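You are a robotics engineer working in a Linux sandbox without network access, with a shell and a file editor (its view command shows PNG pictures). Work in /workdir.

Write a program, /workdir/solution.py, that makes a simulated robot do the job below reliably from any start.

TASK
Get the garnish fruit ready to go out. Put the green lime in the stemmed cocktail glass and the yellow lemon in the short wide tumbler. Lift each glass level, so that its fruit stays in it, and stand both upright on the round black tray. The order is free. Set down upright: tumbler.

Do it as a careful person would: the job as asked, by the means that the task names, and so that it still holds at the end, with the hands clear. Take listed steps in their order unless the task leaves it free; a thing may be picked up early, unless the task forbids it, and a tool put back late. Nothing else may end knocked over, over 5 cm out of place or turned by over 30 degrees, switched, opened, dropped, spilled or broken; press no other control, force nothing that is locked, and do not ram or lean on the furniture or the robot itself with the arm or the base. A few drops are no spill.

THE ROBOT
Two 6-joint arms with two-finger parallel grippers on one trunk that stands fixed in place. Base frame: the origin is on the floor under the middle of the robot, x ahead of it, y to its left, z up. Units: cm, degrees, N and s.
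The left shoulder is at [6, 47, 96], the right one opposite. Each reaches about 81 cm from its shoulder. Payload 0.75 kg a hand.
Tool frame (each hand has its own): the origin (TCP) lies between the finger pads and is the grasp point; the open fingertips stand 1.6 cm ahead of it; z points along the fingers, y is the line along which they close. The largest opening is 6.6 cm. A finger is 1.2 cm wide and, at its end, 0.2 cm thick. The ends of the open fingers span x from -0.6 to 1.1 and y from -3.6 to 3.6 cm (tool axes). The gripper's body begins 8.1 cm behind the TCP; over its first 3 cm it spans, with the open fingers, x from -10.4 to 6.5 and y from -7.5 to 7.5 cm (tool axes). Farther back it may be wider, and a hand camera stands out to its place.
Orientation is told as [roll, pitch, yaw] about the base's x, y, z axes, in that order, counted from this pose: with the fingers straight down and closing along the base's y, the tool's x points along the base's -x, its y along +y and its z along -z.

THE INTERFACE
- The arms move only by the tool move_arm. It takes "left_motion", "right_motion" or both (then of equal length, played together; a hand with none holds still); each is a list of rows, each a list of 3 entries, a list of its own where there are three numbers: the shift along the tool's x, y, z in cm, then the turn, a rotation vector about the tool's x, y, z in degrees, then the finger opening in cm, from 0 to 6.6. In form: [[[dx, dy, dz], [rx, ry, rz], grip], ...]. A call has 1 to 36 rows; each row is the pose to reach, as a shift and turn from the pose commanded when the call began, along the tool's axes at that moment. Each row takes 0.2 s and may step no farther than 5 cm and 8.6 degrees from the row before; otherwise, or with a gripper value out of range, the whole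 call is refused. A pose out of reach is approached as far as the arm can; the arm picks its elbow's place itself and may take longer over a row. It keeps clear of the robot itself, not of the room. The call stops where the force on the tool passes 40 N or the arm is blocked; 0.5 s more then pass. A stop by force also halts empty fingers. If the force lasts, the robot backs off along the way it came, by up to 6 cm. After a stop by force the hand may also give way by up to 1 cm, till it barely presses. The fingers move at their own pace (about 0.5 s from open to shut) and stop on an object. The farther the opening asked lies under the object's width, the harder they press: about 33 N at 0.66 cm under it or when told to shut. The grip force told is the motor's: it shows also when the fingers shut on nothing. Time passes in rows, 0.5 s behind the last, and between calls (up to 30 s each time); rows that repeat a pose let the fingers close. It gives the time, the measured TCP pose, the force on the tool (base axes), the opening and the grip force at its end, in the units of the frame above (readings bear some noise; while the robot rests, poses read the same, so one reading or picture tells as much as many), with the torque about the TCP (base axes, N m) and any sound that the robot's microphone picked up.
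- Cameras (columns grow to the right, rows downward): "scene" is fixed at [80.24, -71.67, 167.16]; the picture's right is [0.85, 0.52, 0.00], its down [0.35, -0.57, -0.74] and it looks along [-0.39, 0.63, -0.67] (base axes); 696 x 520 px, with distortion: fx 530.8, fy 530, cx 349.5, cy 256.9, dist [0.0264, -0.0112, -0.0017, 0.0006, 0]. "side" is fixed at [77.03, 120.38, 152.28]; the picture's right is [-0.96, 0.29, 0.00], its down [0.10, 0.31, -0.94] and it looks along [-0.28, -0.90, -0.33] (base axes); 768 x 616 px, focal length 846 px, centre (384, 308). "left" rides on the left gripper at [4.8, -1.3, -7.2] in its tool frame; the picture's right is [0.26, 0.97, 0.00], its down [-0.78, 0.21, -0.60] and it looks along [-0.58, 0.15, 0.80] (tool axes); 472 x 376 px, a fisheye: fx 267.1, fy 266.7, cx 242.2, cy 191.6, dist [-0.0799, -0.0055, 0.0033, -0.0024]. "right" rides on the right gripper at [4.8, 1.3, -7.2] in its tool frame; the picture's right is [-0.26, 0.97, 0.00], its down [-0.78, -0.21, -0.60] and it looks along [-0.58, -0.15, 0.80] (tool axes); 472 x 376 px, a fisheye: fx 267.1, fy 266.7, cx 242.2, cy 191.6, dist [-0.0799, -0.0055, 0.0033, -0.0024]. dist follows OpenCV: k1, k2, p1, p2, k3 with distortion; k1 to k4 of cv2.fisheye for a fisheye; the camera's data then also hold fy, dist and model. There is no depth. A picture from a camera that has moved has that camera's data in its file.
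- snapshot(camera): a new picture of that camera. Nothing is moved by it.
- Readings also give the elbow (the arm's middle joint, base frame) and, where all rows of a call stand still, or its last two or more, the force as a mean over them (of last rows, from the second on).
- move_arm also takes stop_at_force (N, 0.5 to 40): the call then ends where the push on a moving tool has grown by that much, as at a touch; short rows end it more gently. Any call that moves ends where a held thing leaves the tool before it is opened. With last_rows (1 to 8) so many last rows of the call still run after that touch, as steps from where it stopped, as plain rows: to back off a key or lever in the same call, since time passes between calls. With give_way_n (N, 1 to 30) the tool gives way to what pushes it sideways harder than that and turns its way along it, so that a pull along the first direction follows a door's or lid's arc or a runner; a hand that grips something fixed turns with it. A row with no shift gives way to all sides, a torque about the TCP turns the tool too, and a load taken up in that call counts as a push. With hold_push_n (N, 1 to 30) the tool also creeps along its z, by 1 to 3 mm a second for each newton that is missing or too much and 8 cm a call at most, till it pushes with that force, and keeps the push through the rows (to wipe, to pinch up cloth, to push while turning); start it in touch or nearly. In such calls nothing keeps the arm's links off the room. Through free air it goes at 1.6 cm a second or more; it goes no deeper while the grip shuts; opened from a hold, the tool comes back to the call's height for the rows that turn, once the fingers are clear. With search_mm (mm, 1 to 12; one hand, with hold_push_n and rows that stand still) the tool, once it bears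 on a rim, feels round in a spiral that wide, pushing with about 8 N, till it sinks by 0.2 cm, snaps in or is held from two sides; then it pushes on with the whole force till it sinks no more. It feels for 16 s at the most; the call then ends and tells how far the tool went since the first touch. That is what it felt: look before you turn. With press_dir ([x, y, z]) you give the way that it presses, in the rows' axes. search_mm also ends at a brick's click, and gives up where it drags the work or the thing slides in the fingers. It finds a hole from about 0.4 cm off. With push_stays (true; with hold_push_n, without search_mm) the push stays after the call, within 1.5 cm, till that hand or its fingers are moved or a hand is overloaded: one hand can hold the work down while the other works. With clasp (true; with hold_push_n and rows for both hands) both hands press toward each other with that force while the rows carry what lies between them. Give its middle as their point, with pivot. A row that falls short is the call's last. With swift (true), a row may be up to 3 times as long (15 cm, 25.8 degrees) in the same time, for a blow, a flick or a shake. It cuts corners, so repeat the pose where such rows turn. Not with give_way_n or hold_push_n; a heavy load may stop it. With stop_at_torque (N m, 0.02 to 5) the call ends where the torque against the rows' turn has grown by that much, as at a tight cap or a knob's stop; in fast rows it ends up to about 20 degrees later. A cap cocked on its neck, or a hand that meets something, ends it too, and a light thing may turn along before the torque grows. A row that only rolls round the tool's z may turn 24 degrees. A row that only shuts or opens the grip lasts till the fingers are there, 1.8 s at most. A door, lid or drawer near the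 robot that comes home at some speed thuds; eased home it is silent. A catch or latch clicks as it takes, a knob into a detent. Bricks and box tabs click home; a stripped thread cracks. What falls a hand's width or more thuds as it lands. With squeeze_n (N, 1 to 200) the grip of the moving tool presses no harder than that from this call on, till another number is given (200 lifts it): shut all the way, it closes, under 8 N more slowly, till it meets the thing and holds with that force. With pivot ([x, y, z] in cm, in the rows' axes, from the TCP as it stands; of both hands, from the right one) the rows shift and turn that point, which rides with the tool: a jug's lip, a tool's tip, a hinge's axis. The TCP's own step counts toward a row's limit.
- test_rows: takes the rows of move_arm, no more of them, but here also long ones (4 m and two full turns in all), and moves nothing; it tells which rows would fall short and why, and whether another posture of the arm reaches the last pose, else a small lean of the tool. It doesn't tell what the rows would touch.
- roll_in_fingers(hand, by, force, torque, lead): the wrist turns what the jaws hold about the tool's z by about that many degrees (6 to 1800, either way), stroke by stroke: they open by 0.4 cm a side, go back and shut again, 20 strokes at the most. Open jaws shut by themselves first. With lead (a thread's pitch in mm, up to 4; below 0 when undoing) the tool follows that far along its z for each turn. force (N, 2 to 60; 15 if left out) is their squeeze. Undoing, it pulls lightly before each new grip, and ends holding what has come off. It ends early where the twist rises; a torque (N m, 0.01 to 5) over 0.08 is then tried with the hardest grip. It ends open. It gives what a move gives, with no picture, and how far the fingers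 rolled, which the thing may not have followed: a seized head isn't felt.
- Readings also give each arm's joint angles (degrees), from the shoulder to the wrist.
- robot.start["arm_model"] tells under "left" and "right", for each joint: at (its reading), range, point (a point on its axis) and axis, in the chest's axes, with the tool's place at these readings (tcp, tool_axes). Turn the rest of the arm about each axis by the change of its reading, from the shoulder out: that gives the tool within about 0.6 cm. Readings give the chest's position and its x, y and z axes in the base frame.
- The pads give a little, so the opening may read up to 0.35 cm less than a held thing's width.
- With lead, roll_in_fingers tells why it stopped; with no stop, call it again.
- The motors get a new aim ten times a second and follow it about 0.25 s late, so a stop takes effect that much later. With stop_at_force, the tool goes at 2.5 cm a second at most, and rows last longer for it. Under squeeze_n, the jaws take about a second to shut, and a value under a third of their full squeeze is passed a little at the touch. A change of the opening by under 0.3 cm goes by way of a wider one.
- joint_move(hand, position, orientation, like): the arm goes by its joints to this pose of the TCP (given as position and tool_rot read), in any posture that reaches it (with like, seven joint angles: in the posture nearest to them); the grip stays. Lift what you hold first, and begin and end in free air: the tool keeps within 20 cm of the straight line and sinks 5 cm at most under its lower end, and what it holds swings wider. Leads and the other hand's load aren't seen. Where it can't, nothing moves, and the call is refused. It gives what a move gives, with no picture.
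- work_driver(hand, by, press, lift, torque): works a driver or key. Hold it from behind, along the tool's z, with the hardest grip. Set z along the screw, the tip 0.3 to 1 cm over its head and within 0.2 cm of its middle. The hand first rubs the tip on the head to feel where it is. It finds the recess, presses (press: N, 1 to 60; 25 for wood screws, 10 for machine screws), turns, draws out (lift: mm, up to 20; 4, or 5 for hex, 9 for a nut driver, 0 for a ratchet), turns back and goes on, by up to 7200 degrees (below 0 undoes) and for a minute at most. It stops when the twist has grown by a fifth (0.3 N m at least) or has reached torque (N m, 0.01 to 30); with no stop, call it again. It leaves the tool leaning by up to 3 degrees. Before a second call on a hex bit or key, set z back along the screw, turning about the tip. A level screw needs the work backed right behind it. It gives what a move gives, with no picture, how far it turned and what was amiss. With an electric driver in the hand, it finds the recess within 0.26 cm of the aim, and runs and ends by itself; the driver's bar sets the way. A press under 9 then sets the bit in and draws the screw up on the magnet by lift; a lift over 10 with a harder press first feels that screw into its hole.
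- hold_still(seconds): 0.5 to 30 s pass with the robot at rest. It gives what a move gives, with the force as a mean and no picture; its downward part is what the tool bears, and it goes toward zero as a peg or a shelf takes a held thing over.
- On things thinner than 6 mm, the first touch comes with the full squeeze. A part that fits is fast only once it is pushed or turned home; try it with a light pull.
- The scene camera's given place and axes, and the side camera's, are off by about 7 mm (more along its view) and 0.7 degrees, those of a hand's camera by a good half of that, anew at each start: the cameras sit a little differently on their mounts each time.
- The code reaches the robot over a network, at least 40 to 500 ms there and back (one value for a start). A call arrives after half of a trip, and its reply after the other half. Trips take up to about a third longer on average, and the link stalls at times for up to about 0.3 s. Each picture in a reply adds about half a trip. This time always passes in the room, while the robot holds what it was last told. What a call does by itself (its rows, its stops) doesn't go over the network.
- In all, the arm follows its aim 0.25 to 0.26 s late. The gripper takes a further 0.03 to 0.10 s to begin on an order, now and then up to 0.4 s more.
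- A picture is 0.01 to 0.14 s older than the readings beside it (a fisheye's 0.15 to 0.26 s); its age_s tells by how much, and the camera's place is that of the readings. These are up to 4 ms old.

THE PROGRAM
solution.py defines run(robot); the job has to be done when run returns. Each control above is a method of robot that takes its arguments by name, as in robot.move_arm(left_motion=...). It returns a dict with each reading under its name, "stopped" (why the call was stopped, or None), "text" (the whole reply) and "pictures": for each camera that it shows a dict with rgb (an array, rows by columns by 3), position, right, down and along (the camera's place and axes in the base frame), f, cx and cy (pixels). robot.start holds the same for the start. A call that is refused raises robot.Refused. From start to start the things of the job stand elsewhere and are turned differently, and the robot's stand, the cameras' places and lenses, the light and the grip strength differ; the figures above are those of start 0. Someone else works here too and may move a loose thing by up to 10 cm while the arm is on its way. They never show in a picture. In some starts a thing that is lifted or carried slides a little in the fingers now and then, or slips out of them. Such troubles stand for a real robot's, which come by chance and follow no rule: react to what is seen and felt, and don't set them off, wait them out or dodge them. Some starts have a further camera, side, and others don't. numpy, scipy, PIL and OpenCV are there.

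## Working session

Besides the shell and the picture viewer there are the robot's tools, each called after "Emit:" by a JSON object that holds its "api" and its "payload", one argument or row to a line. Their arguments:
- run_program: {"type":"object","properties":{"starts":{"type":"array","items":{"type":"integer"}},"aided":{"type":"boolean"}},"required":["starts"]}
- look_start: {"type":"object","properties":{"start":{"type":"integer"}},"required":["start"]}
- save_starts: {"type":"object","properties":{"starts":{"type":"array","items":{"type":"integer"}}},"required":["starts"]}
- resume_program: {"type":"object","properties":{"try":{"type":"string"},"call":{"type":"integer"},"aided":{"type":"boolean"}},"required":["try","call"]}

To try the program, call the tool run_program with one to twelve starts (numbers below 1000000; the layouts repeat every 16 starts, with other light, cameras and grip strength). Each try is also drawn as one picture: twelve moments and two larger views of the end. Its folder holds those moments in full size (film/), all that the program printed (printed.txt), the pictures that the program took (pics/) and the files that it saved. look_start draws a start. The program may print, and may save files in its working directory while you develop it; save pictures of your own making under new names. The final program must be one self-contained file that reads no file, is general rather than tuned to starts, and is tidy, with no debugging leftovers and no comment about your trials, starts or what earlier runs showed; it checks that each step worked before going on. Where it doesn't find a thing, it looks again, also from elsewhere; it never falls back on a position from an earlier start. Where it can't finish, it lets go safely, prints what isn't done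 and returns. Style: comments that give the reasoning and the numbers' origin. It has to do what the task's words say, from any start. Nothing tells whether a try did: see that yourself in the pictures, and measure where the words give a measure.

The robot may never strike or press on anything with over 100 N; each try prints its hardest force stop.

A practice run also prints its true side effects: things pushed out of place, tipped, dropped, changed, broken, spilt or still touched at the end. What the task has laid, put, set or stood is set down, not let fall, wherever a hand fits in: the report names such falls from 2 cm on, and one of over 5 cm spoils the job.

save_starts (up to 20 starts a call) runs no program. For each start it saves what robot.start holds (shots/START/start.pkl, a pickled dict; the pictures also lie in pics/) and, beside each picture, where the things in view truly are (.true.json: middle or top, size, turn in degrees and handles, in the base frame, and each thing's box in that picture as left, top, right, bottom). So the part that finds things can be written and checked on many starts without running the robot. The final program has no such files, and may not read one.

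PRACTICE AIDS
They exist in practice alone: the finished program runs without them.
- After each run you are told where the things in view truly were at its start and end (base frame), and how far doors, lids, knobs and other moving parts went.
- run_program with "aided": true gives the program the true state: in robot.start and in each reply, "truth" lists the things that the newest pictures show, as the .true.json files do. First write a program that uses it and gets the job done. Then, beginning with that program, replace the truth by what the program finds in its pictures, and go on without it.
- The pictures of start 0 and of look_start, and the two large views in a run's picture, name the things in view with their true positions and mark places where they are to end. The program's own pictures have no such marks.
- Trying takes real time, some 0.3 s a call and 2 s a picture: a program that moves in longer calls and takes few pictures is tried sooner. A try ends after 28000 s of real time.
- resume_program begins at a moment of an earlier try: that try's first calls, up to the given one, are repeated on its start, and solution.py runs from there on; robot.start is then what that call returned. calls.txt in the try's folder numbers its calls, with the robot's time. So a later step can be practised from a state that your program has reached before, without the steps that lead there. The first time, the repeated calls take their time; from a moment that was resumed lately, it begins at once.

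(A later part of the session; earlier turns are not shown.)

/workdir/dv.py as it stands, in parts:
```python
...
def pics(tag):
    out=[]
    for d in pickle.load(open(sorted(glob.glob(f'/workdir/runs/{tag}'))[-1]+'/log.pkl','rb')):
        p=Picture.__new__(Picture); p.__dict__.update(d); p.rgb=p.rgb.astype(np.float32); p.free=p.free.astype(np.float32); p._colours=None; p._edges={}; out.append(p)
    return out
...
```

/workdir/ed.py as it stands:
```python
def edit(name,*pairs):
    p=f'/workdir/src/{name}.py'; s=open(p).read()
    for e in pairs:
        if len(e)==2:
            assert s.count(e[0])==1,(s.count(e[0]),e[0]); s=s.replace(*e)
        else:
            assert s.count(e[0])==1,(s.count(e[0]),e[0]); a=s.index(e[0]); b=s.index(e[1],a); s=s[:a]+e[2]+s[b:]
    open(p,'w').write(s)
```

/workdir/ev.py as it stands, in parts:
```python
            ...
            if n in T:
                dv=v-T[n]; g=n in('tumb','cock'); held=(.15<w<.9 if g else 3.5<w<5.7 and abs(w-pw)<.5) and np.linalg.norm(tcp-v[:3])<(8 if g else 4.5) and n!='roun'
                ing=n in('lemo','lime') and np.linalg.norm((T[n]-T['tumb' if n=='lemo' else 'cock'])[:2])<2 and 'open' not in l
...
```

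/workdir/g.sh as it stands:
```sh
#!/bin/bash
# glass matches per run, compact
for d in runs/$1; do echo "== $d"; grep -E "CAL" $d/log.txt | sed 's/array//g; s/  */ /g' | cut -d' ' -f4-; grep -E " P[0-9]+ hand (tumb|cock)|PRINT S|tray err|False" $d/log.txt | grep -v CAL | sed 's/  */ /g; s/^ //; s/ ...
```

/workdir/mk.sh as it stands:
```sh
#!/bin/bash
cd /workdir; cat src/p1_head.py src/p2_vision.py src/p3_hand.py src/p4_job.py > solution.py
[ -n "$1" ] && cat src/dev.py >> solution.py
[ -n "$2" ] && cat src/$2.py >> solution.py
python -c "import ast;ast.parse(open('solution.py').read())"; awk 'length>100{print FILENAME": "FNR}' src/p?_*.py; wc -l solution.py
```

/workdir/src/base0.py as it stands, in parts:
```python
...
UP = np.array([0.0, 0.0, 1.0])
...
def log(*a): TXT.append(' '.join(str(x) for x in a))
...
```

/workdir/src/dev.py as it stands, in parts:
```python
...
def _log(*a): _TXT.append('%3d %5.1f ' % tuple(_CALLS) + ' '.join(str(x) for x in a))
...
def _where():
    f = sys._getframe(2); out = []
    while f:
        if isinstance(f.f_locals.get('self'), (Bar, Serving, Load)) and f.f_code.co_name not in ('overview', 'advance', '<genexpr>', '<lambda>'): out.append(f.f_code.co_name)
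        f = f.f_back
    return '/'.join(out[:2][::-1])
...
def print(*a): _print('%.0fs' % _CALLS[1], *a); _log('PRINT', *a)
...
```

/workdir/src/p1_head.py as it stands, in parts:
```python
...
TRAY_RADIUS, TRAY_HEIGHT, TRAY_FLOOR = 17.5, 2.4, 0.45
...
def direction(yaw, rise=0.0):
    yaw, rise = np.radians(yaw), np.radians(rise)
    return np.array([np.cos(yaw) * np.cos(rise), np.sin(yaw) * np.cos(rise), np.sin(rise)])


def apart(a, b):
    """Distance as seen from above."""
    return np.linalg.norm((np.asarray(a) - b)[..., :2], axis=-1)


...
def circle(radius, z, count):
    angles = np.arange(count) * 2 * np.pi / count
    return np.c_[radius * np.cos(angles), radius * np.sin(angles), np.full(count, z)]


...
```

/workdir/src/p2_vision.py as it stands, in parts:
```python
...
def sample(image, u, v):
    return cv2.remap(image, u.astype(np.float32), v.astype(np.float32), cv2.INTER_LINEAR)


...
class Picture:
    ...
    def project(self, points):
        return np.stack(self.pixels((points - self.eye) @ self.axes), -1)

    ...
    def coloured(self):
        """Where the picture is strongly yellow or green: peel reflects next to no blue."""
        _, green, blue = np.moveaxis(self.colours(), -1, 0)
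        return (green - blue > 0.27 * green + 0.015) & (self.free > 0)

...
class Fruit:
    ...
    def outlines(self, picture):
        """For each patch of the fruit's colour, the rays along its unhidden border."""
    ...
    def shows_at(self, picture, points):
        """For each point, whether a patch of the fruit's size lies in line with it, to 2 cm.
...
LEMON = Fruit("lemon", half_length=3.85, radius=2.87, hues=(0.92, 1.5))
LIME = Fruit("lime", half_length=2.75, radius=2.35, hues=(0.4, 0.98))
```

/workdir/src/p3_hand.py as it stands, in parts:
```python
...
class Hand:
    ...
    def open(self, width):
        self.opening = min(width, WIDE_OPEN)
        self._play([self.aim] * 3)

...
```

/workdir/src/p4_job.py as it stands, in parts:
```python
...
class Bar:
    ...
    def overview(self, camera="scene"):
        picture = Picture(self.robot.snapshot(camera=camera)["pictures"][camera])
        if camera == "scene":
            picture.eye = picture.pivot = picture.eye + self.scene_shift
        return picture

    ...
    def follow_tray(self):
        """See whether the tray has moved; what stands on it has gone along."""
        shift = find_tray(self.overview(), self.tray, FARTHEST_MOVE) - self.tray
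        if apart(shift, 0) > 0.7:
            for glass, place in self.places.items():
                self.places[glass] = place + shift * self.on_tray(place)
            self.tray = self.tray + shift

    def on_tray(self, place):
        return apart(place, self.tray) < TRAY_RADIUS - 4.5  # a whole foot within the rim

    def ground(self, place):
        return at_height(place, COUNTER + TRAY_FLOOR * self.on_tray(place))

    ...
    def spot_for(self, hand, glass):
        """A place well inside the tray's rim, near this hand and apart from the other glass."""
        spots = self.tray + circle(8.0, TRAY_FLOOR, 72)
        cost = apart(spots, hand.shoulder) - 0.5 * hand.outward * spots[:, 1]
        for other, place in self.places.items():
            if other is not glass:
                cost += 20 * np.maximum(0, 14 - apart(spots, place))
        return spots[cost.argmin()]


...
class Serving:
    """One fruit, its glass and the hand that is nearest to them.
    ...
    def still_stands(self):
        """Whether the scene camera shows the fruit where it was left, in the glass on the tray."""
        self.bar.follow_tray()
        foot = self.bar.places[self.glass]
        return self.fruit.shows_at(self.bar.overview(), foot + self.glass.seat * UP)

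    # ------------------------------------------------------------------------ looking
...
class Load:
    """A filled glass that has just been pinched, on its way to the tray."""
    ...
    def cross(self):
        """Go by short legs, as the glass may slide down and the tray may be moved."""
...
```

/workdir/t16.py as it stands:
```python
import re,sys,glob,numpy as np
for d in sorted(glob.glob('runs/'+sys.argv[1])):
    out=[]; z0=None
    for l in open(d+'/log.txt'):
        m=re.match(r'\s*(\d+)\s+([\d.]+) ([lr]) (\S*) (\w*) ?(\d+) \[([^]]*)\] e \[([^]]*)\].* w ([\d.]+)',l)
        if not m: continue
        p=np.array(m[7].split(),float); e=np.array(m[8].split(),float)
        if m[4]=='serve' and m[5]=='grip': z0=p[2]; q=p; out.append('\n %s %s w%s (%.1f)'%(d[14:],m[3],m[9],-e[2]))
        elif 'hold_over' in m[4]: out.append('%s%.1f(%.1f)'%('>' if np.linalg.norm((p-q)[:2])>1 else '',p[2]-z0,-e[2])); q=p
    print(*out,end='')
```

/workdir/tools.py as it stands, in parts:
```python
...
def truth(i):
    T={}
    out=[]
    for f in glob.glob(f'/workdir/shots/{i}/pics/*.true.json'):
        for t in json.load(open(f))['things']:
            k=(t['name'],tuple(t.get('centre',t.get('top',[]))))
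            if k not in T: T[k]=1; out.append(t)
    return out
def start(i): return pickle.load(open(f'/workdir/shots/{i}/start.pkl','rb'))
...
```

Emit:
{"api": "run_program", "payload": {
  "starts": [0,2,3,5,6,11],
  "aided": true
}}

```text
start 0: the program ran to its end; ended at 236 s after 184 calls; force stops 0; side effects: none; picture: runs/018_start0/film.png
truly, at the start (base frame, cm): lime middle [48.1, -21.9, 92.3], turned 10.0 degrees; cocktail glass middle [64.2, -32.6, 97.0], turned 32.0 degrees; lemon middle [53.8, 31.3, 92.8], turned -168.0 degrees; tumbler middle [66.7, 25.4, 94.6], turned 123.0 degrees; round tray middle [56.0, 0.0, 91.3], turned -90.0 degrees; plastic cup middle [50.0, 66.0, 94.4], turned -90.0 degrees; sponge middle [47.0, -66.0, 91.6]; plastic cup middle [46.0, 76.0, 94.4], turned 60.0 degrees; plastic cup middle [61.0, 66.0, 94.4], turned 10.0 degrees; plastic cup middle [57.0, 75.0, 94.4], turned -40.0 degrees
truly, at the end (base frame, cm): lime middle [54.6, -7.8, 102.2], turned 45.0 degrees; cocktail glass middle [54.0, -8.1, 97.4], turned 58.0 degrees; lemon middle [52.6, 7.0, 94.7], turned 158.0 degrees; tumbler middle [52.6, 6.8, 95.0], turned 111.0 degrees; round tray middle [56.0, 0.0, 91.3], turned -90.0 degrees; sponge middle [47.0, -66.0, 91.6]; plastic cup middle [50.0, 66.0, 94.4], turned -90.0 degrees; plastic cup middle [46.0, 76.0, 94.4], turned 60.0 degrees; plastic cup middle [61.0, 66.0, 94.4], turned 10.0 degrees; plastic cup middle [57.0, 75.0, 94.4], turned -40.0 degrees
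truly, parts that move: lane two send button slides from 0 (shut) to 2 (open) mm: -0 at the start, -0 to -0 on the way, -0 at the end; lane three send button slides from 0 (shut) to 2 (open) mm: -0 at the start, -0 to -0 on the way, -0 at the end; lane five send button slides from 0 (shut) to 2 (open) mm: -0 at the start, -0 to -0 on the way, -0 at the end; lane four send button slides from 0 (shut) to 2 (open) mm: -0 at the start, -0 to -0 on the way, -0 at the end; lane one send button slides from 0 (shut) to 2 (open) mm: -0 at the start, -0 to -0 on the way, -0 at the end; lane six send button slides from 0 (shut) to 2 (open) mm: -0 at the start, -0 to -0 on the way, -0 at the end
225s Done: the tumbler with the lemon in it stands on the tray.
236s Done: the cocktail glass with the lime in it stands on the tray.

start 2: the program ran to its end; ended at 234 s after 188 calls; force stops 0; side effects: none; picture: runs/018_start2/film.png
truly, at the start (base frame, cm): lime middle [39.9, -25.8, 92.3], turned 13.0 degrees; cocktail glass middle [51.6, -33.9, 97.0], turned -154.0 degrees; lemon middle [43.9, 25.9, 92.8], turned -106.0 degrees; tumbler middle [59.0, 30.5, 94.6], turned -67.0 degrees; round tray middle [43.4, -1.8, 91.2], turned 92.0 degrees; plastic cup middle [45.0, 66.0, 94.4], turned -90.0 degrees; sponge middle [42.0, -66.0, 91.6]; plastic cup middle [41.0, 76.0, 94.4], turned 60.0 degrees; plastic cup middle [56.0, 66.0, 94.4], turned 10.0 degrees; plastic cup middle [52.0, 75.0, 94.4], turned -40.0 degrees
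truly, at the end (base frame, cm): lime middle [39.6, -9.2, 102.0], turned 54.0 degrees; cocktail glass middle [39.3, -9.2, 97.4], turned -119.0 degrees; lemon middle [40.3, 4.8, 95.8], turned 113.0 degrees; tumbler middle [40.3, 5.2, 95.0], turned -101.0 degrees; round tray middle [43.4, -1.8, 91.2], turned 92.0 degrees; plastic cup middle [45.0, 66.0, 94.4], turned -90.0 degrees; sponge middle [42.0, -66.0, 91.6]; plastic cup middle [41.0, 76.0, 94.4], turned 60.0 degrees; plastic cup middle [56.0, 66.0, 94.4], turned 10.0 degrees; plastic cup middle [52.0, 75.0, 94.4], turned -40.0 degrees
truly, parts that move: lane two send button slides from 0 (shut) to 2 (open) mm: -0 at the start, -0 to -0 on the way, -0 at the end; lane three send button slides from 0 (shut) to 2 (open) mm: -0 at the start, -0 to -0 on the way, -0 at the end; lane five send button slides from 0 (shut) to 2 (open) mm: -0 at the start, -0 to -0 on the way, -0 at the end; lane four send button slides from 0 (shut) to 2 (open) mm: -0 at the start, -0 to -0 on the way, -0 at the end; lane one send button slides from 0 (shut) to 2 (open) mm: -0 at the start, -0 to -0 on the way, -0 at the end; lane six send button slides from 0 (shut) to 2 (open) mm: -0 at the start, -0 to -0 on the way, -0 at the end
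233s Done: the tumbler with the lemon in it stands on the tray.
233s Done: the cocktail glass with the lime in it stands on the tray.

start 3: the program ran to its end; ended at 245 s after 177 calls; force stops 0; side effects: none; picture: runs/018_start3/film.png
truly, at the start (base frame, cm): lime middle [39.7, -29.2, 92.3], turned 128.0 degrees; cocktail glass middle [53.1, -27.0, 97.0], turned 173.0 degrees; lemon middle [43.6, 37.2, 92.8], turned -100.0 degrees; tumbler middle [49.5, 26.4, 94.6], turned 162.0 degrees; round tray middle [46.0, 0.0, 91.3], turned -90.0 degrees; plastic cup middle [40.0, 66.0, 94.4], turned -90.0 degrees; sponge middle [37.0, -66.0, 91.6]; plastic cup middle [51.0, 66.0, 94.4], turned 10.0 degrees; plastic cup middle [36.0, 76.0, 94.4], turned 60.0 degrees; plastic cup middle [47.0, 75.0, 94.4], turned -40.0 degrees; lane two send button middle [62.1, 35.2, 90.2], slid to -0.0 (shut 0.0, open 0.2); lane five send button middle [62.9, -34.4, 90.2], slid to -0.0 (shut 0.0, open 0.2); lane one send button middle [65.0, 58.7, 90.2], slid to -0.0 (shut 0.0, open 0.2)
truly, at the end (base frame, cm): lime middle [43.0, -7.8, 102.2], turned 48.0 degrees; cocktail glass middle [42.4, -7.9, 97.4], turned -163.0 degrees; lemon middle [42.8, 6.7, 95.9], turned -50.0 degrees; tumbler middle [42.6, 7.1, 95.0], turned 142.0 degrees; round tray middle [46.0, 0.0, 91.3], turned -90.0 degrees; plastic cup middle [40.0, 66.0, 94.4], turned -90.0 degrees; sponge middle [37.0, -66.0, 91.6]; plastic cup middle [51.0, 66.0, 94.4], turned 10.0 degrees; plastic cup middle [36.0, 76.0, 94.4], turned 60.0 degrees; plastic cup middle [47.0, 75.0, 94.4], turned -40.0 degrees; lane two send button middle [62.1, 35.2, 90.2], slid to -0.0 (shut 0.0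, open 0.2); lane five send button middle [62.9, -34.4, 90.2], slid to -0.0 (shut 0.0, open 0.2)
truly, parts that move: lane two send button slides from 0 (shut) to 2 (open) mm: -0 at the start, -0 to -0 on the way, -0 at the end; lane five send button slides from 0 (shut) to 2 (open) mm: -0 at the start, -0 to -0 on the way, -0 at the end; lane one send button slides from 0 (shut) to 2 (open) mm: -0 at the start, -0 to -0 on the way, -0 at the end; lane three send button slides from 0 (shut) to 2 (open) mm: -0 at the start, -0 to -0 on the way, -0 at the end; lane four send button slides from 0 (shut) to 2 (open) mm: -0 at the start, -0 to -0 on the way, -0 at the end; lane six send button slides from 0 (shut) to 2 (open) mm: -0 at the start, -0 to -0 on the way, -0 at the end
243s Done: the tumbler with the lemon in it stands on the tray.
243s Done: the cocktail glass with the lime in it stands on the tray.

start 5: the program ran to its end; ended at 334 s after 213 calls; force stops 0; side effects: none; picture: runs/018_start5/film.png
truly, at the start (base frame, cm): lime middle [46.5, -37.4, 92.3], turned 6.0 degrees; cocktail glass middle [58.0, -34.9, 97.0], turned -58.0 degrees; lemon middle [52.5, 33.9, 92.8], turned 69.0 degrees; tumbler middle [66.2, 35.1, 94.7], turned 10.0 degrees; round tray middle [51.3, 1.0, 91.2], turned -26.0 degrees; plastic cup middle [50.0, 66.0, 94.4], turned -90.0 degrees; sponge middle [47.0, -66.0, 91.6]; plastic cup middle [46.0, 76.0, 94.4], turned 60.0 degrees; plastic cup middle [61.0, 66.0, 94.4], turned 10.0 degrees; plastic cup middle [57.0, 75.0, 94.4], turned -40.0 degrees
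truly, at the end (base frame, cm): lime middle [49.3, -5.2, 102.0], turned 151.0 degrees; cocktail glass middle [49.0, -4.2, 97.4], turned -38.0 degrees; lemon middle [47.3, 7.2, 95.3], turned -166.0 degrees; tumbler middle [47.2, 7.3, 95.0], turned -7.0 degrees; round tray middle [51.3, 1.0, 91.2], turned -26.0 degrees; plastic cup middle [50.0, 66.0, 94.4], turned -90.0 degrees; sponge middle [47.0, -66.0, 91.6]; plastic cup middle [46.0, 76.0, 94.4], turned 60.0 degrees; plastic cup middle [61.0, 66.0, 94.4], turned 10.0 degrees; plastic cup middle [57.0, 75.0, 94.4], turned -40.0 degrees
truly, parts that move: lane two send button slides from 0 (shut) to 2 (open) mm: -0 at the start, -0 to -0 on the way, -0 at the end; lane three send button slides from 0 (shut) to 2 (open) mm: -0 at the start, -0 to -0 on the way, -0 at the end; lane five send button slides from 0 (shut) to 2 (open) mm: -0 at the start, -0 to -0 on the way, -0 at the end; lane four send button slides from 0 (shut) to 2 (open) mm: -0 at the start, -0 to -0 on the way, -0 at the end; lane one send button slides from 0 (shut) to 2 (open) mm: -0 at the start, -0 to -0 on the way, -0 at the end; shaker lid turns from 0 (shut) to 100 (open) degrees: 100 at the start, 100 to 100 on the way, 100 at the end; lane six send button slides from 0 (shut) to 2 (open) mm: -0 at the start, -0 to -0 on the way, -0 at the end
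321s Done: the tumbler with the lemon in it stands on the tray.
334s Done: the cocktail glass with the lime in it stands on the tray.

start 6: the program ran to its end; ended at 280 s after 174 calls; force stops 0; side effects: none; picture: runs/018_start6/film.png
truly, at the start (base frame, cm): lime middle [34.5, -31.6, 92.3], turned 120.0 degrees; cocktail glass middle [46.6, -31.4, 97.0], turned -57.0 degrees; lemon middle [35.7, 33.5, 92.8], turned -144.0 degrees; tumbler middle [41.2, 19.5, 94.6], turned 61.0 degrees; round tray middle [41.0, -5.0, 91.3], turned -90.0 degrees; plastic cup middle [35.0, 61.0, 94.4], turned -90.0 degrees; plastic cup middle [46.0, 61.0, 94.4], turned 10.0 degrees; plastic cup middle [31.0, 71.0, 94.4], turned 60.0 degrees; plastic cup middle [42.0, 70.0, 94.4], turned -40.0 degrees; sponge middle [32.0, -71.0, 91.6]; lane five send button middle [57.9, -39.4, 90.2], slid to -0.0 (shut 0.0, open 0.2); lane one send button middle [60.0, 53.7, 90.2], slid to -0.0 (shut 0.0, open 0.2); lane two send button middle [57.1, 30.2, 90.2], slid to -0.0 (shut 0.0, open 0.2); tall glass middle [35.0, 84.0, 97.5], turned -90.0 degrees; lane six send button middle [61.3, -62.7, 90.2], slid to -0.0 (shut 0.0, open 0.2)
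truly, at the end (base frame, cm): lime middle [36.4, -11.9, 102.1], turned -163.0 degrees; cocktail glass middle [37.0, -11.2, 97.4], turned -30.0 degrees; lemon middle [38.2, 1.8, 94.8], turned 147.0 degrees; tumbler middle [38.1, 1.6, 95.0], turned 45.0 degrees; round tray middle [41.0, -5.0, 91.3], turned -90.0 degrees; plastic cup middle [35.0, 61.0, 94.4], turned -90.0 degrees; plastic cup middle [46.0, 61.0, 94.4], turned 10.0 degrees; plastic cup middle [31.0, 71.0, 94.4], turned 60.0 degrees; sponge middle [32.0, -71.0, 91.6]; plastic cup middle [42.0, 70.0, 94.4], turned -40.0 degrees; lane five send button middle [57.9, -39.4, 90.2], slid to -0.0 (shut 0.0, open 0.2); lane two send button middle [57.1, 30.2, 90.2], slid to -0.0 (shut 0.0, open 0.2); tall glass middle [35.0, 84.0, 97.5], turned -90.0 degrees; lane six send button middle [61.3, -62.7, 90.2], slid to -0.0 (shut 0.0, open 0.2)
truly, parts that move: lane five send button slides from 0 (shut) to 2 (open) mm: -0 at the start, -0 to -0 on the way, -0 at the end; lane one send button slides from 0 (shut) to 2 (open) mm: -0 at the start, -0 to -0 on the way, -0 at the end; lane two send button slides from 0 (shut) to 2 (open) mm: -0 at the start, -0 to -0 on the way, -0 at the end; lane six send button slides from 0 (shut) to 2 (open) mm: -0 at the start, -0 to -0 on the way, -0 at the end; lane three send button slides from 0 (shut) to 2 (open) mm: -0 at the start, -0 to -0 on the way, -0 at the end; lane four send button slides from 0 (shut) to 2 (open) mm: -0 at the start, -0 to -0 on the way, -0 at the end
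278s Done: the tumbler with the lemon in it stands on the tray.
278s Done: the cocktail glass with the lime in it stands on the tray.

start 11: the program ran to its end; ended at 216 s after 178 calls; force stops 0; side effects: none; picture: runs/018_start11/film.png
truly, at the start (base frame, cm): lime middle [30.4, -27.4, 92.3], turned -24.0 degrees; cocktail glass middle [47.8, -36.1, 97.0], turned 17.0 degrees; lemon middle [32.8, 33.7, 92.8], turned -37.0 degrees; tumbler middle [48.0, 33.3, 94.6], turned 160.0 degrees; round tray middle [46.0, 0.0, 91.3], turned -90.0 degrees; plastic cup middle [40.0, 66.0, 94.4], turned -90.0 degrees; sponge middle [37.0, -66.0, 91.6]; plastic cup middle [51.0, 66.0, 94.4], turned 10.0 degrees; plastic cup middle [36.0, 76.0, 94.4], turned 60.0 degrees; plastic cup middle [47.0, 75.0, 94.4], turned -40.0 degrees; lane two send button middle [62.1, 35.2, 90.2], slid to -0.0 (shut 0.0, open 0.2); lane five send button middle [62.9, -34.4, 90.2], slid to -0.0 (shut 0.0, open 0.2)
truly, at the end (base frame, cm): lime middle [42.8, -7.0, 102.0], turned 51.0 degrees; cocktail glass middle [42.6, -7.1, 97.4], turned 49.0 degrees; lemon middle [42.9, 6.4, 95.8], turned 48.0 degrees; tumbler middle [42.8, 6.8, 95.0], turned 133.0 degrees; round tray middle [46.0, 0.0, 91.3], turned -90.0 degrees; plastic cup middle [40.0, 66.0, 94.4], turned -90.0 degrees; sponge middle [37.0, -66.0, 91.6]; plastic cup middle [51.0, 66.0, 94.4], turned 10.0 degrees; plastic cup middle [36.0, 76.0, 94.4], turned 60.0 degrees; plastic cup middle [47.0, 75.0, 94.4], turned -40.0 degrees; lane two send button middle [62.1, 35.2, 90.2], slid to -0.0 (shut 0.0, open 0.2); lane five send button middle [62.9, -34.4, 90.2], slid to -0.0 (shut 0.0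, open 0.2)
truly, parts that move: lane two send button slides from 0 (shut) to 2 (open) mm: -0 at the start, -0 to -0 on the way, -0 at the end; lane five send button slides from 0 (shut) to 2 (open) mm: -0 at the start, -0 to -0 on the way, -0 at the end; lane three send button slides from 0 (shut) to 2 (open) mm: -0 at the start, -0 to -0 on the way, -0 at the end; lane one send button slides from 0 (shut) to 2 (open) mm: -0 at the start, -0 to -0 on the way, -0 at the end; lane four send button slides from 0 (shut) to 2 (open) mm: -0 at the start, -0 to -0 on the way, -0 at the end; lane six send button slides from 0 (shut) to 2 (open) mm: -0 at the start, -0 to -0 on the way, -0 at the end
215s Done: the tumbler with the lemon in it stands on the tray.
215s Done: the cocktail glass with the lime in it stands on the tray.
```

```bash
cd /workdir; sed -i 's/<(8 if g else 4.5)/<(10.5 if g else 4.5)/' ev.py; python ev.py '018*'; python t16.py '018*'; echo; for d in runs/018*; do grep -h " hang " $d/log.txt | awk '{printf "%.1f/%.1f ", $4-$6, $8-$6}'; echo; done
```

```text
018_start0 tilt 5 5 clear 1.0 2.0 high 4.0 4.9 | 47 insert lemo[-0.2  0.  -3.9] | 125 insert lime[ 1.1 -0.2 -1.4] | 171 serve lime[ 1.  -0.2 -0.5]
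018_start11 tilt 2 1 clear 1.4 1.5 high 4.2 4.1 | 45 insert lemo[ 0.7 -0.3 -3.3]
018_start2 tilt 2 2 clear 1.5 1.5 high 4.1 4.2 | 47 insert lemo[ 0.6  0.1 -3.6]
018_start3 tilt 2 4 clear 1.5 1.3 high 4.3 4.3 | 32 lemo slid 0.7 | 46 insert lemo[ 0.1 -0.1 -3.6]
018_start5 tilt 7 10 clear 2.0 1.8 high 5.2 4.6 | 40 lemo slid 0.6 | 54 insert lemo[ 0.9  0.2 -3.9] | 68 serve lemo[ 0.9 -1.  -0.4] | 68 serve tumb[ 1.2 -0.8  0. ] | 166 cock slid 1.0 | 196 serve lime[ 0.   1.1 -0.4]
018_start6 tilt 3 9 clear 1.5 1.3 high 4.2 4.5 | 45 insert lemo[-0.2 -0.1 -3.4] | 139 hold_over lime[-1.   1.  -0.5] | 141 hold_over lime[-1.6  3.6  0.2] | 146 hold_over lime[-1.7  4.  -0.3] | 149 hold_over lime[-1.7  3.7  0.3] | 152 hold_over lime[-2.   3.9 -0.5] | 155 hold_over lime[-1.6  4.   0.3] | 165 serve lime[-1.3  1.4 -0.2]

 0 l w0.66 (-0.5) 3.6(0.3) >3.0(1.2) 4.0(1.1) >3.6(1.3) >4.0(1.3) >4.2(1.3) >3.8(1.4) 1.9(0.9) 
 0 r w0.54 (-0.2) 3.8(0.1) 4.3(0.4) >4.5(0.6) >4.8(0.6) >4.8(0.7) >5.3(0.3) >4.5(0.4) >4.9(0.3) 1.9(0.7)
 11 l w0.38 (-0.0) 3.3(0.6) 3.9(0.6) >4.3(0.4) >4.1(0.3) >4.0(0.3) >3.8(0.5) >3.9(0.5) >4.2(0.5) 1.6(0.5) 
 11 r w0.51 (-0.1) 3.5(0.3) >4.0(0.2) >3.8(0.3) >4.0(0.3) >3.9(0.3) >4.0(0.3) >3.9(0.3) 1.6(0.4)
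 2 l w0.38 (-0.2) 3.5(0.3) >3.4(0.8) 4.1(0.9) >4.0(0.9) >4.0(1.0) >4.0(0.8) >4.0(0.7) >4.2(0.5) >4.1(0.5) 1.6(0.5) 
 2 r w0.54 (-0.2) 3.7(0.3) >4.1(0.3) >4.0(0.4) >4.4(0.2) >4.2(0.2) >4.3(0.1) >4.1(0.2) 2.0(0.4)
 3 l w0.42 (-0.0) 3.2(0.7) 3.8(0.7) >4.4(0.4) >4.2(0.4) >4.1(0.4) >4.0(0.5) >4.2(0.5) 1.7(0.5) 
 3 r w0.44 (-0.1) 3.7(0.2) >4.4(-0.0) >4.6(-0.5) >4.0(0.2) >4.1(0.3) >4.2(0.3) 1.8(0.4)
 5 l w0.52 (-0.3) 3.2(0.7) 3.9(0.7) >3.9(1.1) >4.6(1.0) >4.3(1.0) >4.3(1.0) >4.3(1.2) >4.4(1.3) >5.1(0.8) 2.0(0.8) 
 5 r w0.6 (-0.1) 3.7(0.2) >4.0(0.2) >4.3(-0.2) >4.6(0.3) >5.0(0.3) >4.9(0.3) >5.0(0.3) >5.0(0.3) 2.5(0.4)
 6 l w0.34 (0.1) 3.2(0.7) 4.0(0.7) >4.1(0.5) >3.8(0.6) >4.0(0.6) >4.0(0.5) 0.9(1.1) 
 6 r w0.43 (-0.2) 4.1(-0.2) >4.3(-0.0) 5.1(-0.2) >4.8(0.1) >5.1(0.1) >4.6(0.2) >4.9(0.1) 2.1(0.4)
0.1/0.1 0.0/0.1 0.0/0.1 0.2/0.1 0.3/0.1 0.0/0.2 0.0/0.1 0.7/0.3 0.8/0.3 1.0/0.4 0.9/0.4 1.0/0.4 0.8/0.4 0.9/0.4 0.9/0.4 
0.2/0.0 0.1/0.1 0.1/0.1 0.1/0.1 0.1/0.0 0.3/0.0 0.2/0.0 0.0/-0.1 0.0/-0.1 0.0/-0.1 0.0/0.0 0.1/0.0 0.1/0.0 0.2/-0.1 
0.1/-0.1 0.3/0.1 0.2/0.1 0.3/0.1 0.1/0.1 0.2/0.2 0.2/0.1 0.3/0.2 0.2/0.2 0.2/0.2 0.3/0.2 0.3/0.2 0.3/0.2 0.4/0.2 0.3/0.1 0.6/0.2 
0.3/0.1 0.3/0.1 0.2/0.1 0.2/0.1 0.3/0.1 0.2/0.1 0.2/0.3 0.2/0.2 0.2/0.4 0.3/0.3 0.3/0.4 0.4/0.3 
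0.4/-0.3 0.5/-0.2 0.4/-0.3 0.5/-0.2 0.5/-0.2 0.6/-0.1 0.7/-0.2 0.6/-0.1 0.0/0.1 0.0/0.3 1.0/0.4 1.0/0.4 1.0/0.4 1.1/0.4 1.2/0.5 1.1/0.5 
0.0/-0.2 0.0/-0.1 0.0/-0.1 0.0/-0.1 0.0/-0.1 0.3/0.5 1.0/0.5 1.0/0.5 1.1/0.6 0.8/0.6 1.0/0.6 0.9/0.5 
```

```bash
cd /workdir && ./g.sh '018_start[056]'
```

```text
== runs/018_start0
CAL tray err [ 0.19 -0.19 -1.3 ] shift [ 0.06 -0.62 0. ] [([ 1.12, 1.19, -2.37, 0.95, -0.04]), ([-0.31, 0.15, 0.59, 1.48, -0.02])]
P11 t 0.44(+0.08) [0.1 -0.44 0.2]|P11 lemon shows False|P15 t 0.39(+0.08) [0.54 -0.16 -0.19]|P16 t 0.19(+0.00) [-4.97 -10.59 -0.05]|P19 t 0.44(+0.18) [0.03 -0.22 0.36]|P20 t 0.47(+0.18) [-0.29 -0.41 0.56]|P21 t 0.35(+0.18) [0.3 -0.67 0.11]|P38 t 0.67(+0.18) [-0.63 0.06 0.92]|P42 c 0.75(+0.08) [-0.29 -0.09 0.43]|P42 lime shows False|P46 c 0.60(+0.08) [-0.14 0.02 0.4]|P47 c 0.69(+0.08) [-0.1 0.13 0.41]|P49 c 0.84(+0.18) [-0.3 -0.19 0.33]|P50 c 0.76(+0.18) [-0.39 0.09 0.49]|P51 c 0.67(+0.18) [-0.1 0.09 0.44]|P70 c 0.76(+0.18) [-0.33 -0.03 0.27]|P74 lime shows False|P76 c 0.72(+0.18) [-0.28 -0.06 0.38]|
== runs/018_start5
CAL tray err [ 0.77 0.31 -1.2 ] shift [ 1.59 -0.65 0. ] [([-0.97, -0.1 , 4.62, -3.14, -4.41]), ([ 0.23, -0.43, -2.46, 0.08, -2.11])]
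P11 t 0.36(+0.08) [0.25 0.48 -0.45]|P11 lemon shows False|P18 t 0.36(+0.08) [0.32 0.96 -0.56]|P19 t 0.31(+0.08) [0.29 1.24 -0.58]|P21 t 0.43(+0.18) [0.2 0.59 -0.18]|P22 t 0.47(+0.18) [0.29 0.7 -0.25]|P23 t 0.41(+0.18) [1.43 -0.17 -0.21]|P43 t 0.73(+0.18) [-0.08 1.3 0.37]|P47 c 0.77(+0.08) [-0.3 -0.16 0.28]|P47 lime shows False|P53 c 0.73(+0.08) [-0.05 -0.14 0.13]|P54 c 0.60(+0.08) [-0.02 -0.13 0.3]|P56 c 0.87(+0.18) [-0.41 -0.07 0.34]|P57 c 0.88(+0.18) [-0.55 0.03 0.15]|P58 c 0.72(+0.18) [-0.15 -0.19 0.19]|P78 c 0.73(+0.18) [-0.09 -0.36 0.18]|P80 lemon shows False|P82 t 0.65(+0.18) [-0.18 1.38 0.39]|P84 lime shows False|P86 c 0.75(+0.18) [-0.13 -0.41 0.15]|
== runs/018_start6
CAL tray err [ 0.38 -0.5 -1.3 ] shift [-0.93 -2.86 0. ] [([ 0.31, 0.43, -2.17, -1.03, -2.68]), ([ 0.7 , -0.75, -2.88, -1.73, -0.46])]
P11 t 0.55(+0.08) [0.07 -0.15 0.22]|P11 lemon shows False|P15 t 0.46(+0.08) [0.36 -0.17 -0.]|P16 t 0.34(+0.08) [0.01 -0.37 0.36]|P18 t 0.56(+0.18) [0.15 -0.29 0.21]|P19 t 0.62(+0.18) [0.06 0.05 0.22]|P20 t 0.69(+0.18) [0.03 0.1 0.13]|P34 t 0.69(+0.18) [-0.15 0.32 0.54]|P38 c 0.79(+0.08) [-0.15 -0.49 -0.03]|P38 lime shows False|P43 c 0.73(+0.08) [-0.42 -0.73 -0.08]|P44 c 0.63(+0.08) [-0.04 -0.35 0.03]|P46 c 0.87(+0.18) [-0.18 -0.46 -0.04]|P47 c 0.96(+0.18) [0.08 -0.3 0.21]|P48 c 0.72(+0.18) [0.15 -0.12 0.33]|P65 c 0.73(+0.18) [-0.29 -1.11 0.28]|
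```

```bash
cd /workdir && cat dv.py | head -30; cat > t18.py <<'EOF'
from dv import *
import glob
ims=[]
for d in sorted(glob.glob('runs/008*')+glob.glob('runs/018*')):
    for p in pics(d[5:]):
        if p.where.endswith('still_stands'):
            for f in (LEMON,LIME):
                c=np.array(p.truth[f.name]['centre']); o=c-p.eye
                r=[(np.linalg.norm(np.cross(x.mean(0),o)), np.sqrt(x.var(0).sum())*np.linalg.norm(o)/f.radius) for x in f.outlines(p)]
                print(d[5:],f.name,np.array([x for x in r if x[0]<5]).round(2).tolist(),end=' ')
            print()
            u,v=p.project(c).astype(int); ims.append(cv2.resize(np.hstack([p.rgb[v-20:v+20,u-20:u+20],np.dstack([p.coloured()*255]*3)[v-20:v+20,u-20:u+20]]).astype(np.uint8),None,fx=3,fy=3)); break
ims+=[ims[0]*0]*(-len(ims)%5)
cv2.imwrite('v/a.png',np.vstack([np.hstack(ims[i:i+5]) for i in range(0,len(ims),5)])[...,::-1])
EOF
python t18.py
```

```text
from tools import pickle,glob,np,cv2,sheet,big,dots,start,truth
exec(''.join(open(f'/workdir/src/{n}.py').read() for n in ('p1_head','p2_vision','p3_hand','p4_job')))
np.set_printoptions(suppress=True,precision=2,linewidth=200)
G={'tumbler':TUMBLER,'cocktail glass':COCKTAIL_GLASS}; FR={'lemon':LEMON,'lime':LIME}
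def pics(tag):
    out=[]
    for d in pickle.load(open(sorted(glob.glob(f'/workdir/runs/{tag}'))[-1]+'/log.pkl','rb')):
        p=Picture.__new__(Picture); p.__dict__.update(d); p.rgb=p.rgb.astype(np.float32); p.free=p.free.astype(np.float32); p._colours=None; p._edges={}; out.append(p)
    return out
def tfoot(p,n): return np.array(p.truth[n]['centre'])-G[n].height/2*UP
def show(p,draw=True):
    im=(p.rgb*(.7+.3*p.free[...,None])).astype(np.uint8)
    for u in p.uses if draw else []:
        if u[0]=='glass':
            a,b,_,_,w=G[u[1]]._strokes(p,(p.eye-u[4][1])[None],p.axes); dots(im,np.c_[a[0],b[0]][w[0]>0][::3],1,(255,0,0)); cv2.putText(im,'%.2f'%u[4][0],(5,45),0,.6,(0,255,255),2)
    cv2.putText(im,f'{p.n} {p.where}',(5,im.shape[0]-8),0,.6,(0,255,255),2)
    return im if p.fisheye else cv2.resize(im,(472,353),interpolation=cv2.INTER_AREA)
def many(spec,draw=True,cols=4,scale=.8):
    ims=[]
    for part in spec.split():
        tag,ns=part.split(':'); P=pics(tag)
        for i in ns.split(','):
            p=P[int(i)]; im=show(p,draw)
            for u in p.uses:
                if u[0]=='glass' and p.truth and draw and p.fisheye:
                    a,b,_,_,w=G[u[1]]._strokes(p,(p.eye-tfoot(p,u[1]))[None],p.axes); dots(im,np.c_[a[0],b[0]][w[0]>0][1::5],1,(0,0,255))
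            ims.append(im)
    sheet(ims,cols,'v/a.png',scale)
if __name__=='__main__':
    import sys
008_start0 lemon [[0.44, 1.25]] 008_start0 lime [] Traceback (most recent call last):
  File "/workdir/t18.py", line 12, in <module>
    u,v=p.project(c).astype(int); ims.append(cv2.resize(np.hstack([p.rgb[v-20:v+20,u-20:u+20],np.dstack([p.coloured()*255]*3)[v-20:v+20,u-20:u+20]]).astype(np.uint8),None,fx=3,fy=3)); break
                                             ~~~~~~~~~~^^^^^^^^^^^^^^^^^^^^^^^^^^^^^^^^^^^^^^^^^^^^^^^^^^^^^^^^^^^^^^^^^^^^^^^^^^^^^^^^^^^^^^^^^^^^^^^^^^^^^^^^^^^^^^^^^^^^^^^^^^^^^^
cv2.error: OpenCV(4.12.0) /io/opencv/modules/imgproc/src/resize.cpp:4208: error: (-215:Assertion failed) !ssize.empty() in function 'resize'
```

```bash
cd /workdir && sed -i "s#glob.glob('runs/008\*')#glob.glob('runs/008_start[1-9]*')#; s/print(d\[5:\],f.name,/print(d[5:] if f is LEMON else '',/" t18.py; python t18.py
```

```text
008_start10 [[0.6, 1.13]]  [[0.84, 1.08]] 
008_start12 [[0.54, 1.36]]  [] 
008_start13 [[0.5, 1.08]]  [[0.06, 1.15]] 
008_start14 [[0.57, 1.21]]  [[0.36, 1.15]] 
008_start15 [[0.29, 1.21]]  [[0.36, 1.12]] 
008_start2 [[0.13, 1.21]]  [[0.08, 1.14]] 
008_start4 [[0.96, 1.2]]  [[0.79, 1.04]] 
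008_start5 [[0.65, 1.39]]  [[3.23, 2.04]] 
008_start6 [[0.78, 1.12]]  [[0.7, 1.11]] 
008_start8 [[2.87, 2.03]]  [[3.03, 2.18]] 
008_start9 [[2.64, 1.85]]  [[1.8, 2.02]] 
018_start0 [[0.12, 1.47]]  [] 
018_start11 [[0.78, 1.11]]  [[0.66, 1.15]] 
018_start2 [[0.3, 1.07]]  [[0.14, 1.13]] 
018_start3 [[0.26, 1.1]]  [[0.23, 1.12]] 
018_start5 [[1.36, 1.69]]  [[3.01, 1.95]] 
018_start6 [[0.9, 1.15]]  [[0.42, 1.14]] 
```

View /workdir/v/a.png

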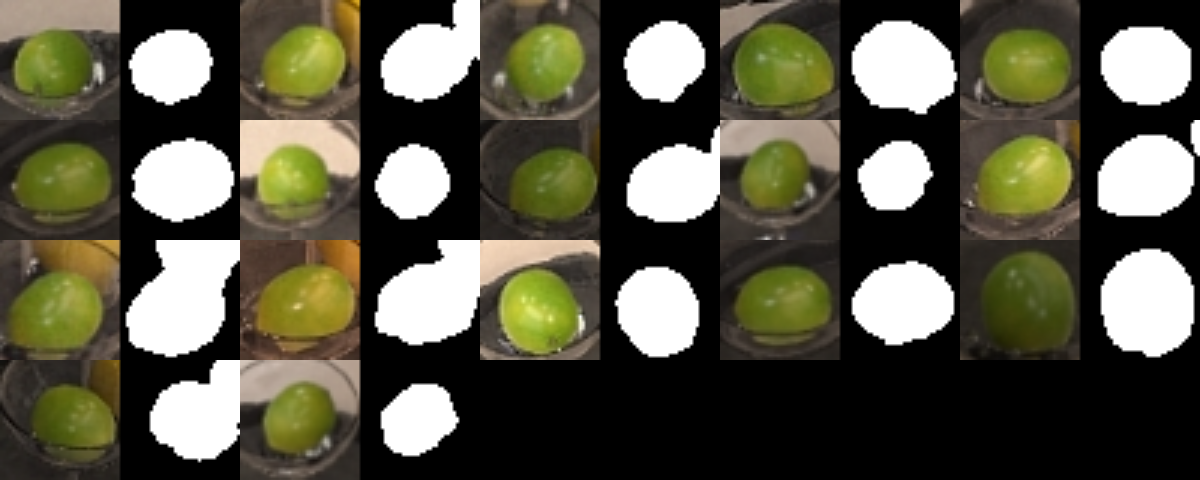

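```bash
cd /workdir && python - <<'EOF'
from ed import edit
edit('p4_job',
('''        """Whether the scene camera shows the fruit where it was left, in the glass on the tray."""
        self.bar.follow_tray()
        foot = self.bar.places[self.glass]
        return self.fruit.shows_at(self.bar.overview(), foot + self.glass.seat * UP)
''','''        """Whether the scene camera shows peel where the fruit was left, on the tray."""
        self.bar.follow_tray()
        picture = self.bar.overview()
        seat = self.bar.places[self.glass] + circle(0.7, self.glass.seat, 8)
        return sample(picture.coloured().astype(np.float32), *picture.project(seat).T).min() > 0.5
'''),
("circle(8.0, TRAY_FLOOR, 72)","circle(8.5, TRAY_FLOOR, 72)"),("14 - apart(spots, place)","15 - apart(spots, place)"))
EOF
sed -n 1,49p src/base0.py | grep -n -A8 "def keep"; python - <<'EOF'
import pickle,numpy as np,glob
np.set_printoptions(suppress=True,precision=1)
for d in sorted(glob.glob('/workdir/runs/00[1-5]*')):
    try: L=pickle.load(open(d+'/log.pkl','rb'))
    except Exception as e: print(d,e); continue
    last={}; pos=None; n=0
    for e in L:
        r=e[1] if isinstance(e,tuple) else e
        if 'left_position' in r: pos=(r['time_s'],r['left_position'],r['right_position'],r['left_width'],r['right_width'])
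        for t in r.get('truth') or []:
            if t['name'] in('lemon','lime','tumbler','cocktail glass','round tray'):
                c=np.array(t['centre'])
                if t['name'] in last and np.linalg.norm((c-last[t['name']])[:2])>1.5 and abs(c[2]-last[t['name']][2])<.3 and pos and min(np.linalg.norm(c-pos[1]),np.linalg.norm(c-pos[2]))>9 and n<4: print(d[14:],t['name'],last[t['name']],c,pos); n+=1
                last[t['name']]=c
EOF
```

```text
17:def keep(tag, r):
18-    LOG.append((tag, {k: v for k, v in r.items()}))
19-def dump():
20-    pickle.dump(LOG, open('log.pkl', 'wb')); open('log.txt','w').write('\n'.join(TXT))
21-class Arm:
22-    def __init__(s, robot, side):
23-        s.robot, s.side = robot, side
24-        s.take(robot.start)
25-        s.cp, s.cR = s.p.copy(), s.R.copy()
002_start3 cocktail glass [ 53.1 -27.   97. ] [ 58.3 -23.6  97. ] (18.7, [49.55, 26.38, 104.31], [47.41, -29.54, 108.38], 6.59, 6.59)
003_start4 round tray [ 46.  -10.   91.3] [43.4 -0.5 91.3] (55.9, [30.04, 47.03, 115.78], [42.74, -19.94, 108.01], 6.6, 0.49)
003_start4 cocktail glass [ 37.  -23.1  94.4] [ 37.1 -26.5  94.4] (130.9, [55.43, 22.13, 96.48], [29.92, -47.0, 115.71], 0.0, 6.6)
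003_start4 cocktail glass [ 37.1 -26.5  94.4] [ 39.5 -37.5  94.4] (137.5, [42.01, 10.26, 99.26], [29.91, -47.0, 115.73], 0.0, 6.6)
003_start4 round tray [42.7 -1.9 91.3] [ 36.7 -13.2  91.2] (137.5, [42.01, 10.26, 99.26], [29.91, -47.0, 115.73], 0.0, 6.6)
004_start7 lime [ 52.1   0.4 102.3] [ 50.6  -1.9 102.3] (78.4, [30.05, 46.96, 115.74], [44.36, -7.29, 95.51], 6.6, 4.03)
004_start7 round tray [51.   5.  91.3] [49.7  2.8 91.3] (78.4, [30.05, 46.96, 115.74], [44.36, -7.29, 95.51], 6.6, 4.03)
004_start7 lime [ 50.6  -1.9 102.3] [ 49.6 -12.  102.2] (103.7, [46.69, 14.8, 101.84], [29.84, -47.01, 116.13], 0.48, 6.6)
004_start7 cocktail glass [50.  -2.4 97.5] [ 49.  -12.6  97.4] (103.7, [46.69, 14.8, 101.84], [29.84, -47.01, 116.13], 0.48, 6.6)
005_start11 tumbler [48.  33.3 94.6] [46.9 35.4 94.6] (9.2, [37.35, 37.12, 102.77], [30.07, -46.97, 115.86], 6.59, 6.59)
005_start11 tumbler [46.9 35.4 94.6] [45.9 37.4 94.6] (9.2, [37.35, 37.12, 102.77], [30.07, -46.97, 115.86], 6.59, 6.59)
005_start11 tumbler [45.9 37.4 94.6] [44.1 41.  94.6] (12.3, [34.53, 37.81, 109.6], [30.07, -46.97, 115.86], 6.59, 6.59)
```

```bash
cd /workdir && cat > src/inj.py <<'EOF'

# ======================= wrong beliefs, standing in for moved things (not in the final program)
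_rng = [None]; _used = set()
def _once(*key):
    if key in _used: return False
    _used.add(key); return _rng[0].random() < .6
def _off(low=4):
    d = _rng[0].uniform(low, 10) * direction(_rng[0].uniform(0, 360)); _log('INJECT', _where(), d); return d
_ci, _fg, _ff, _cross = Serving.close_in, Serving.find_glass, Serving.find_fruit, Load.follow_slide
def close_in(self, *a):
    if _once(self, 'early', self.filled): self.bar.places[self.glass] = self.bar.places[self.glass] + _off()
    return _ci(self, *a)
def find_glass(self, *a):
    p, foot = _fg(self, *a)
    if sys._getframe(1).f_code.co_name == 'close_in' and _once(self, 'late', self.filled):
        foot = foot + _off(3); self.bar.places[self.glass] = self.bar.ground(foot)
    return p, foot
def find_fruit(self):
    s = _ff(self)
    if _once(self, 'fruit'): s = self.lying = s._replace(middle=s.middle + _off())
    return s
def follow_slide(self):
    if apart(self.place, self.bar.tray) < 16 and _once(self.glass, 'tray'):
        d = _off() * .5
        for g, p in self.bar.places.items(): self.bar.places[g] = p + d * self.bar.on_tray(p)
        self.bar.tray = self.bar.tray + d
    _cross(self)
Serving.close_in, Serving.find_glass, Serving.find_fruit, Load.follow_slide = close_in, find_glass, find_fruit, follow_slide
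_run2 = run
def run(robot):
    _rng[0] = np.random.default_rng(int(np.asarray(robot.start['pictures']['scene']['rgb']).sum())); _run2(robot)
EOF
./mk.sh dev inj
```

```text
1514 solution.py
```

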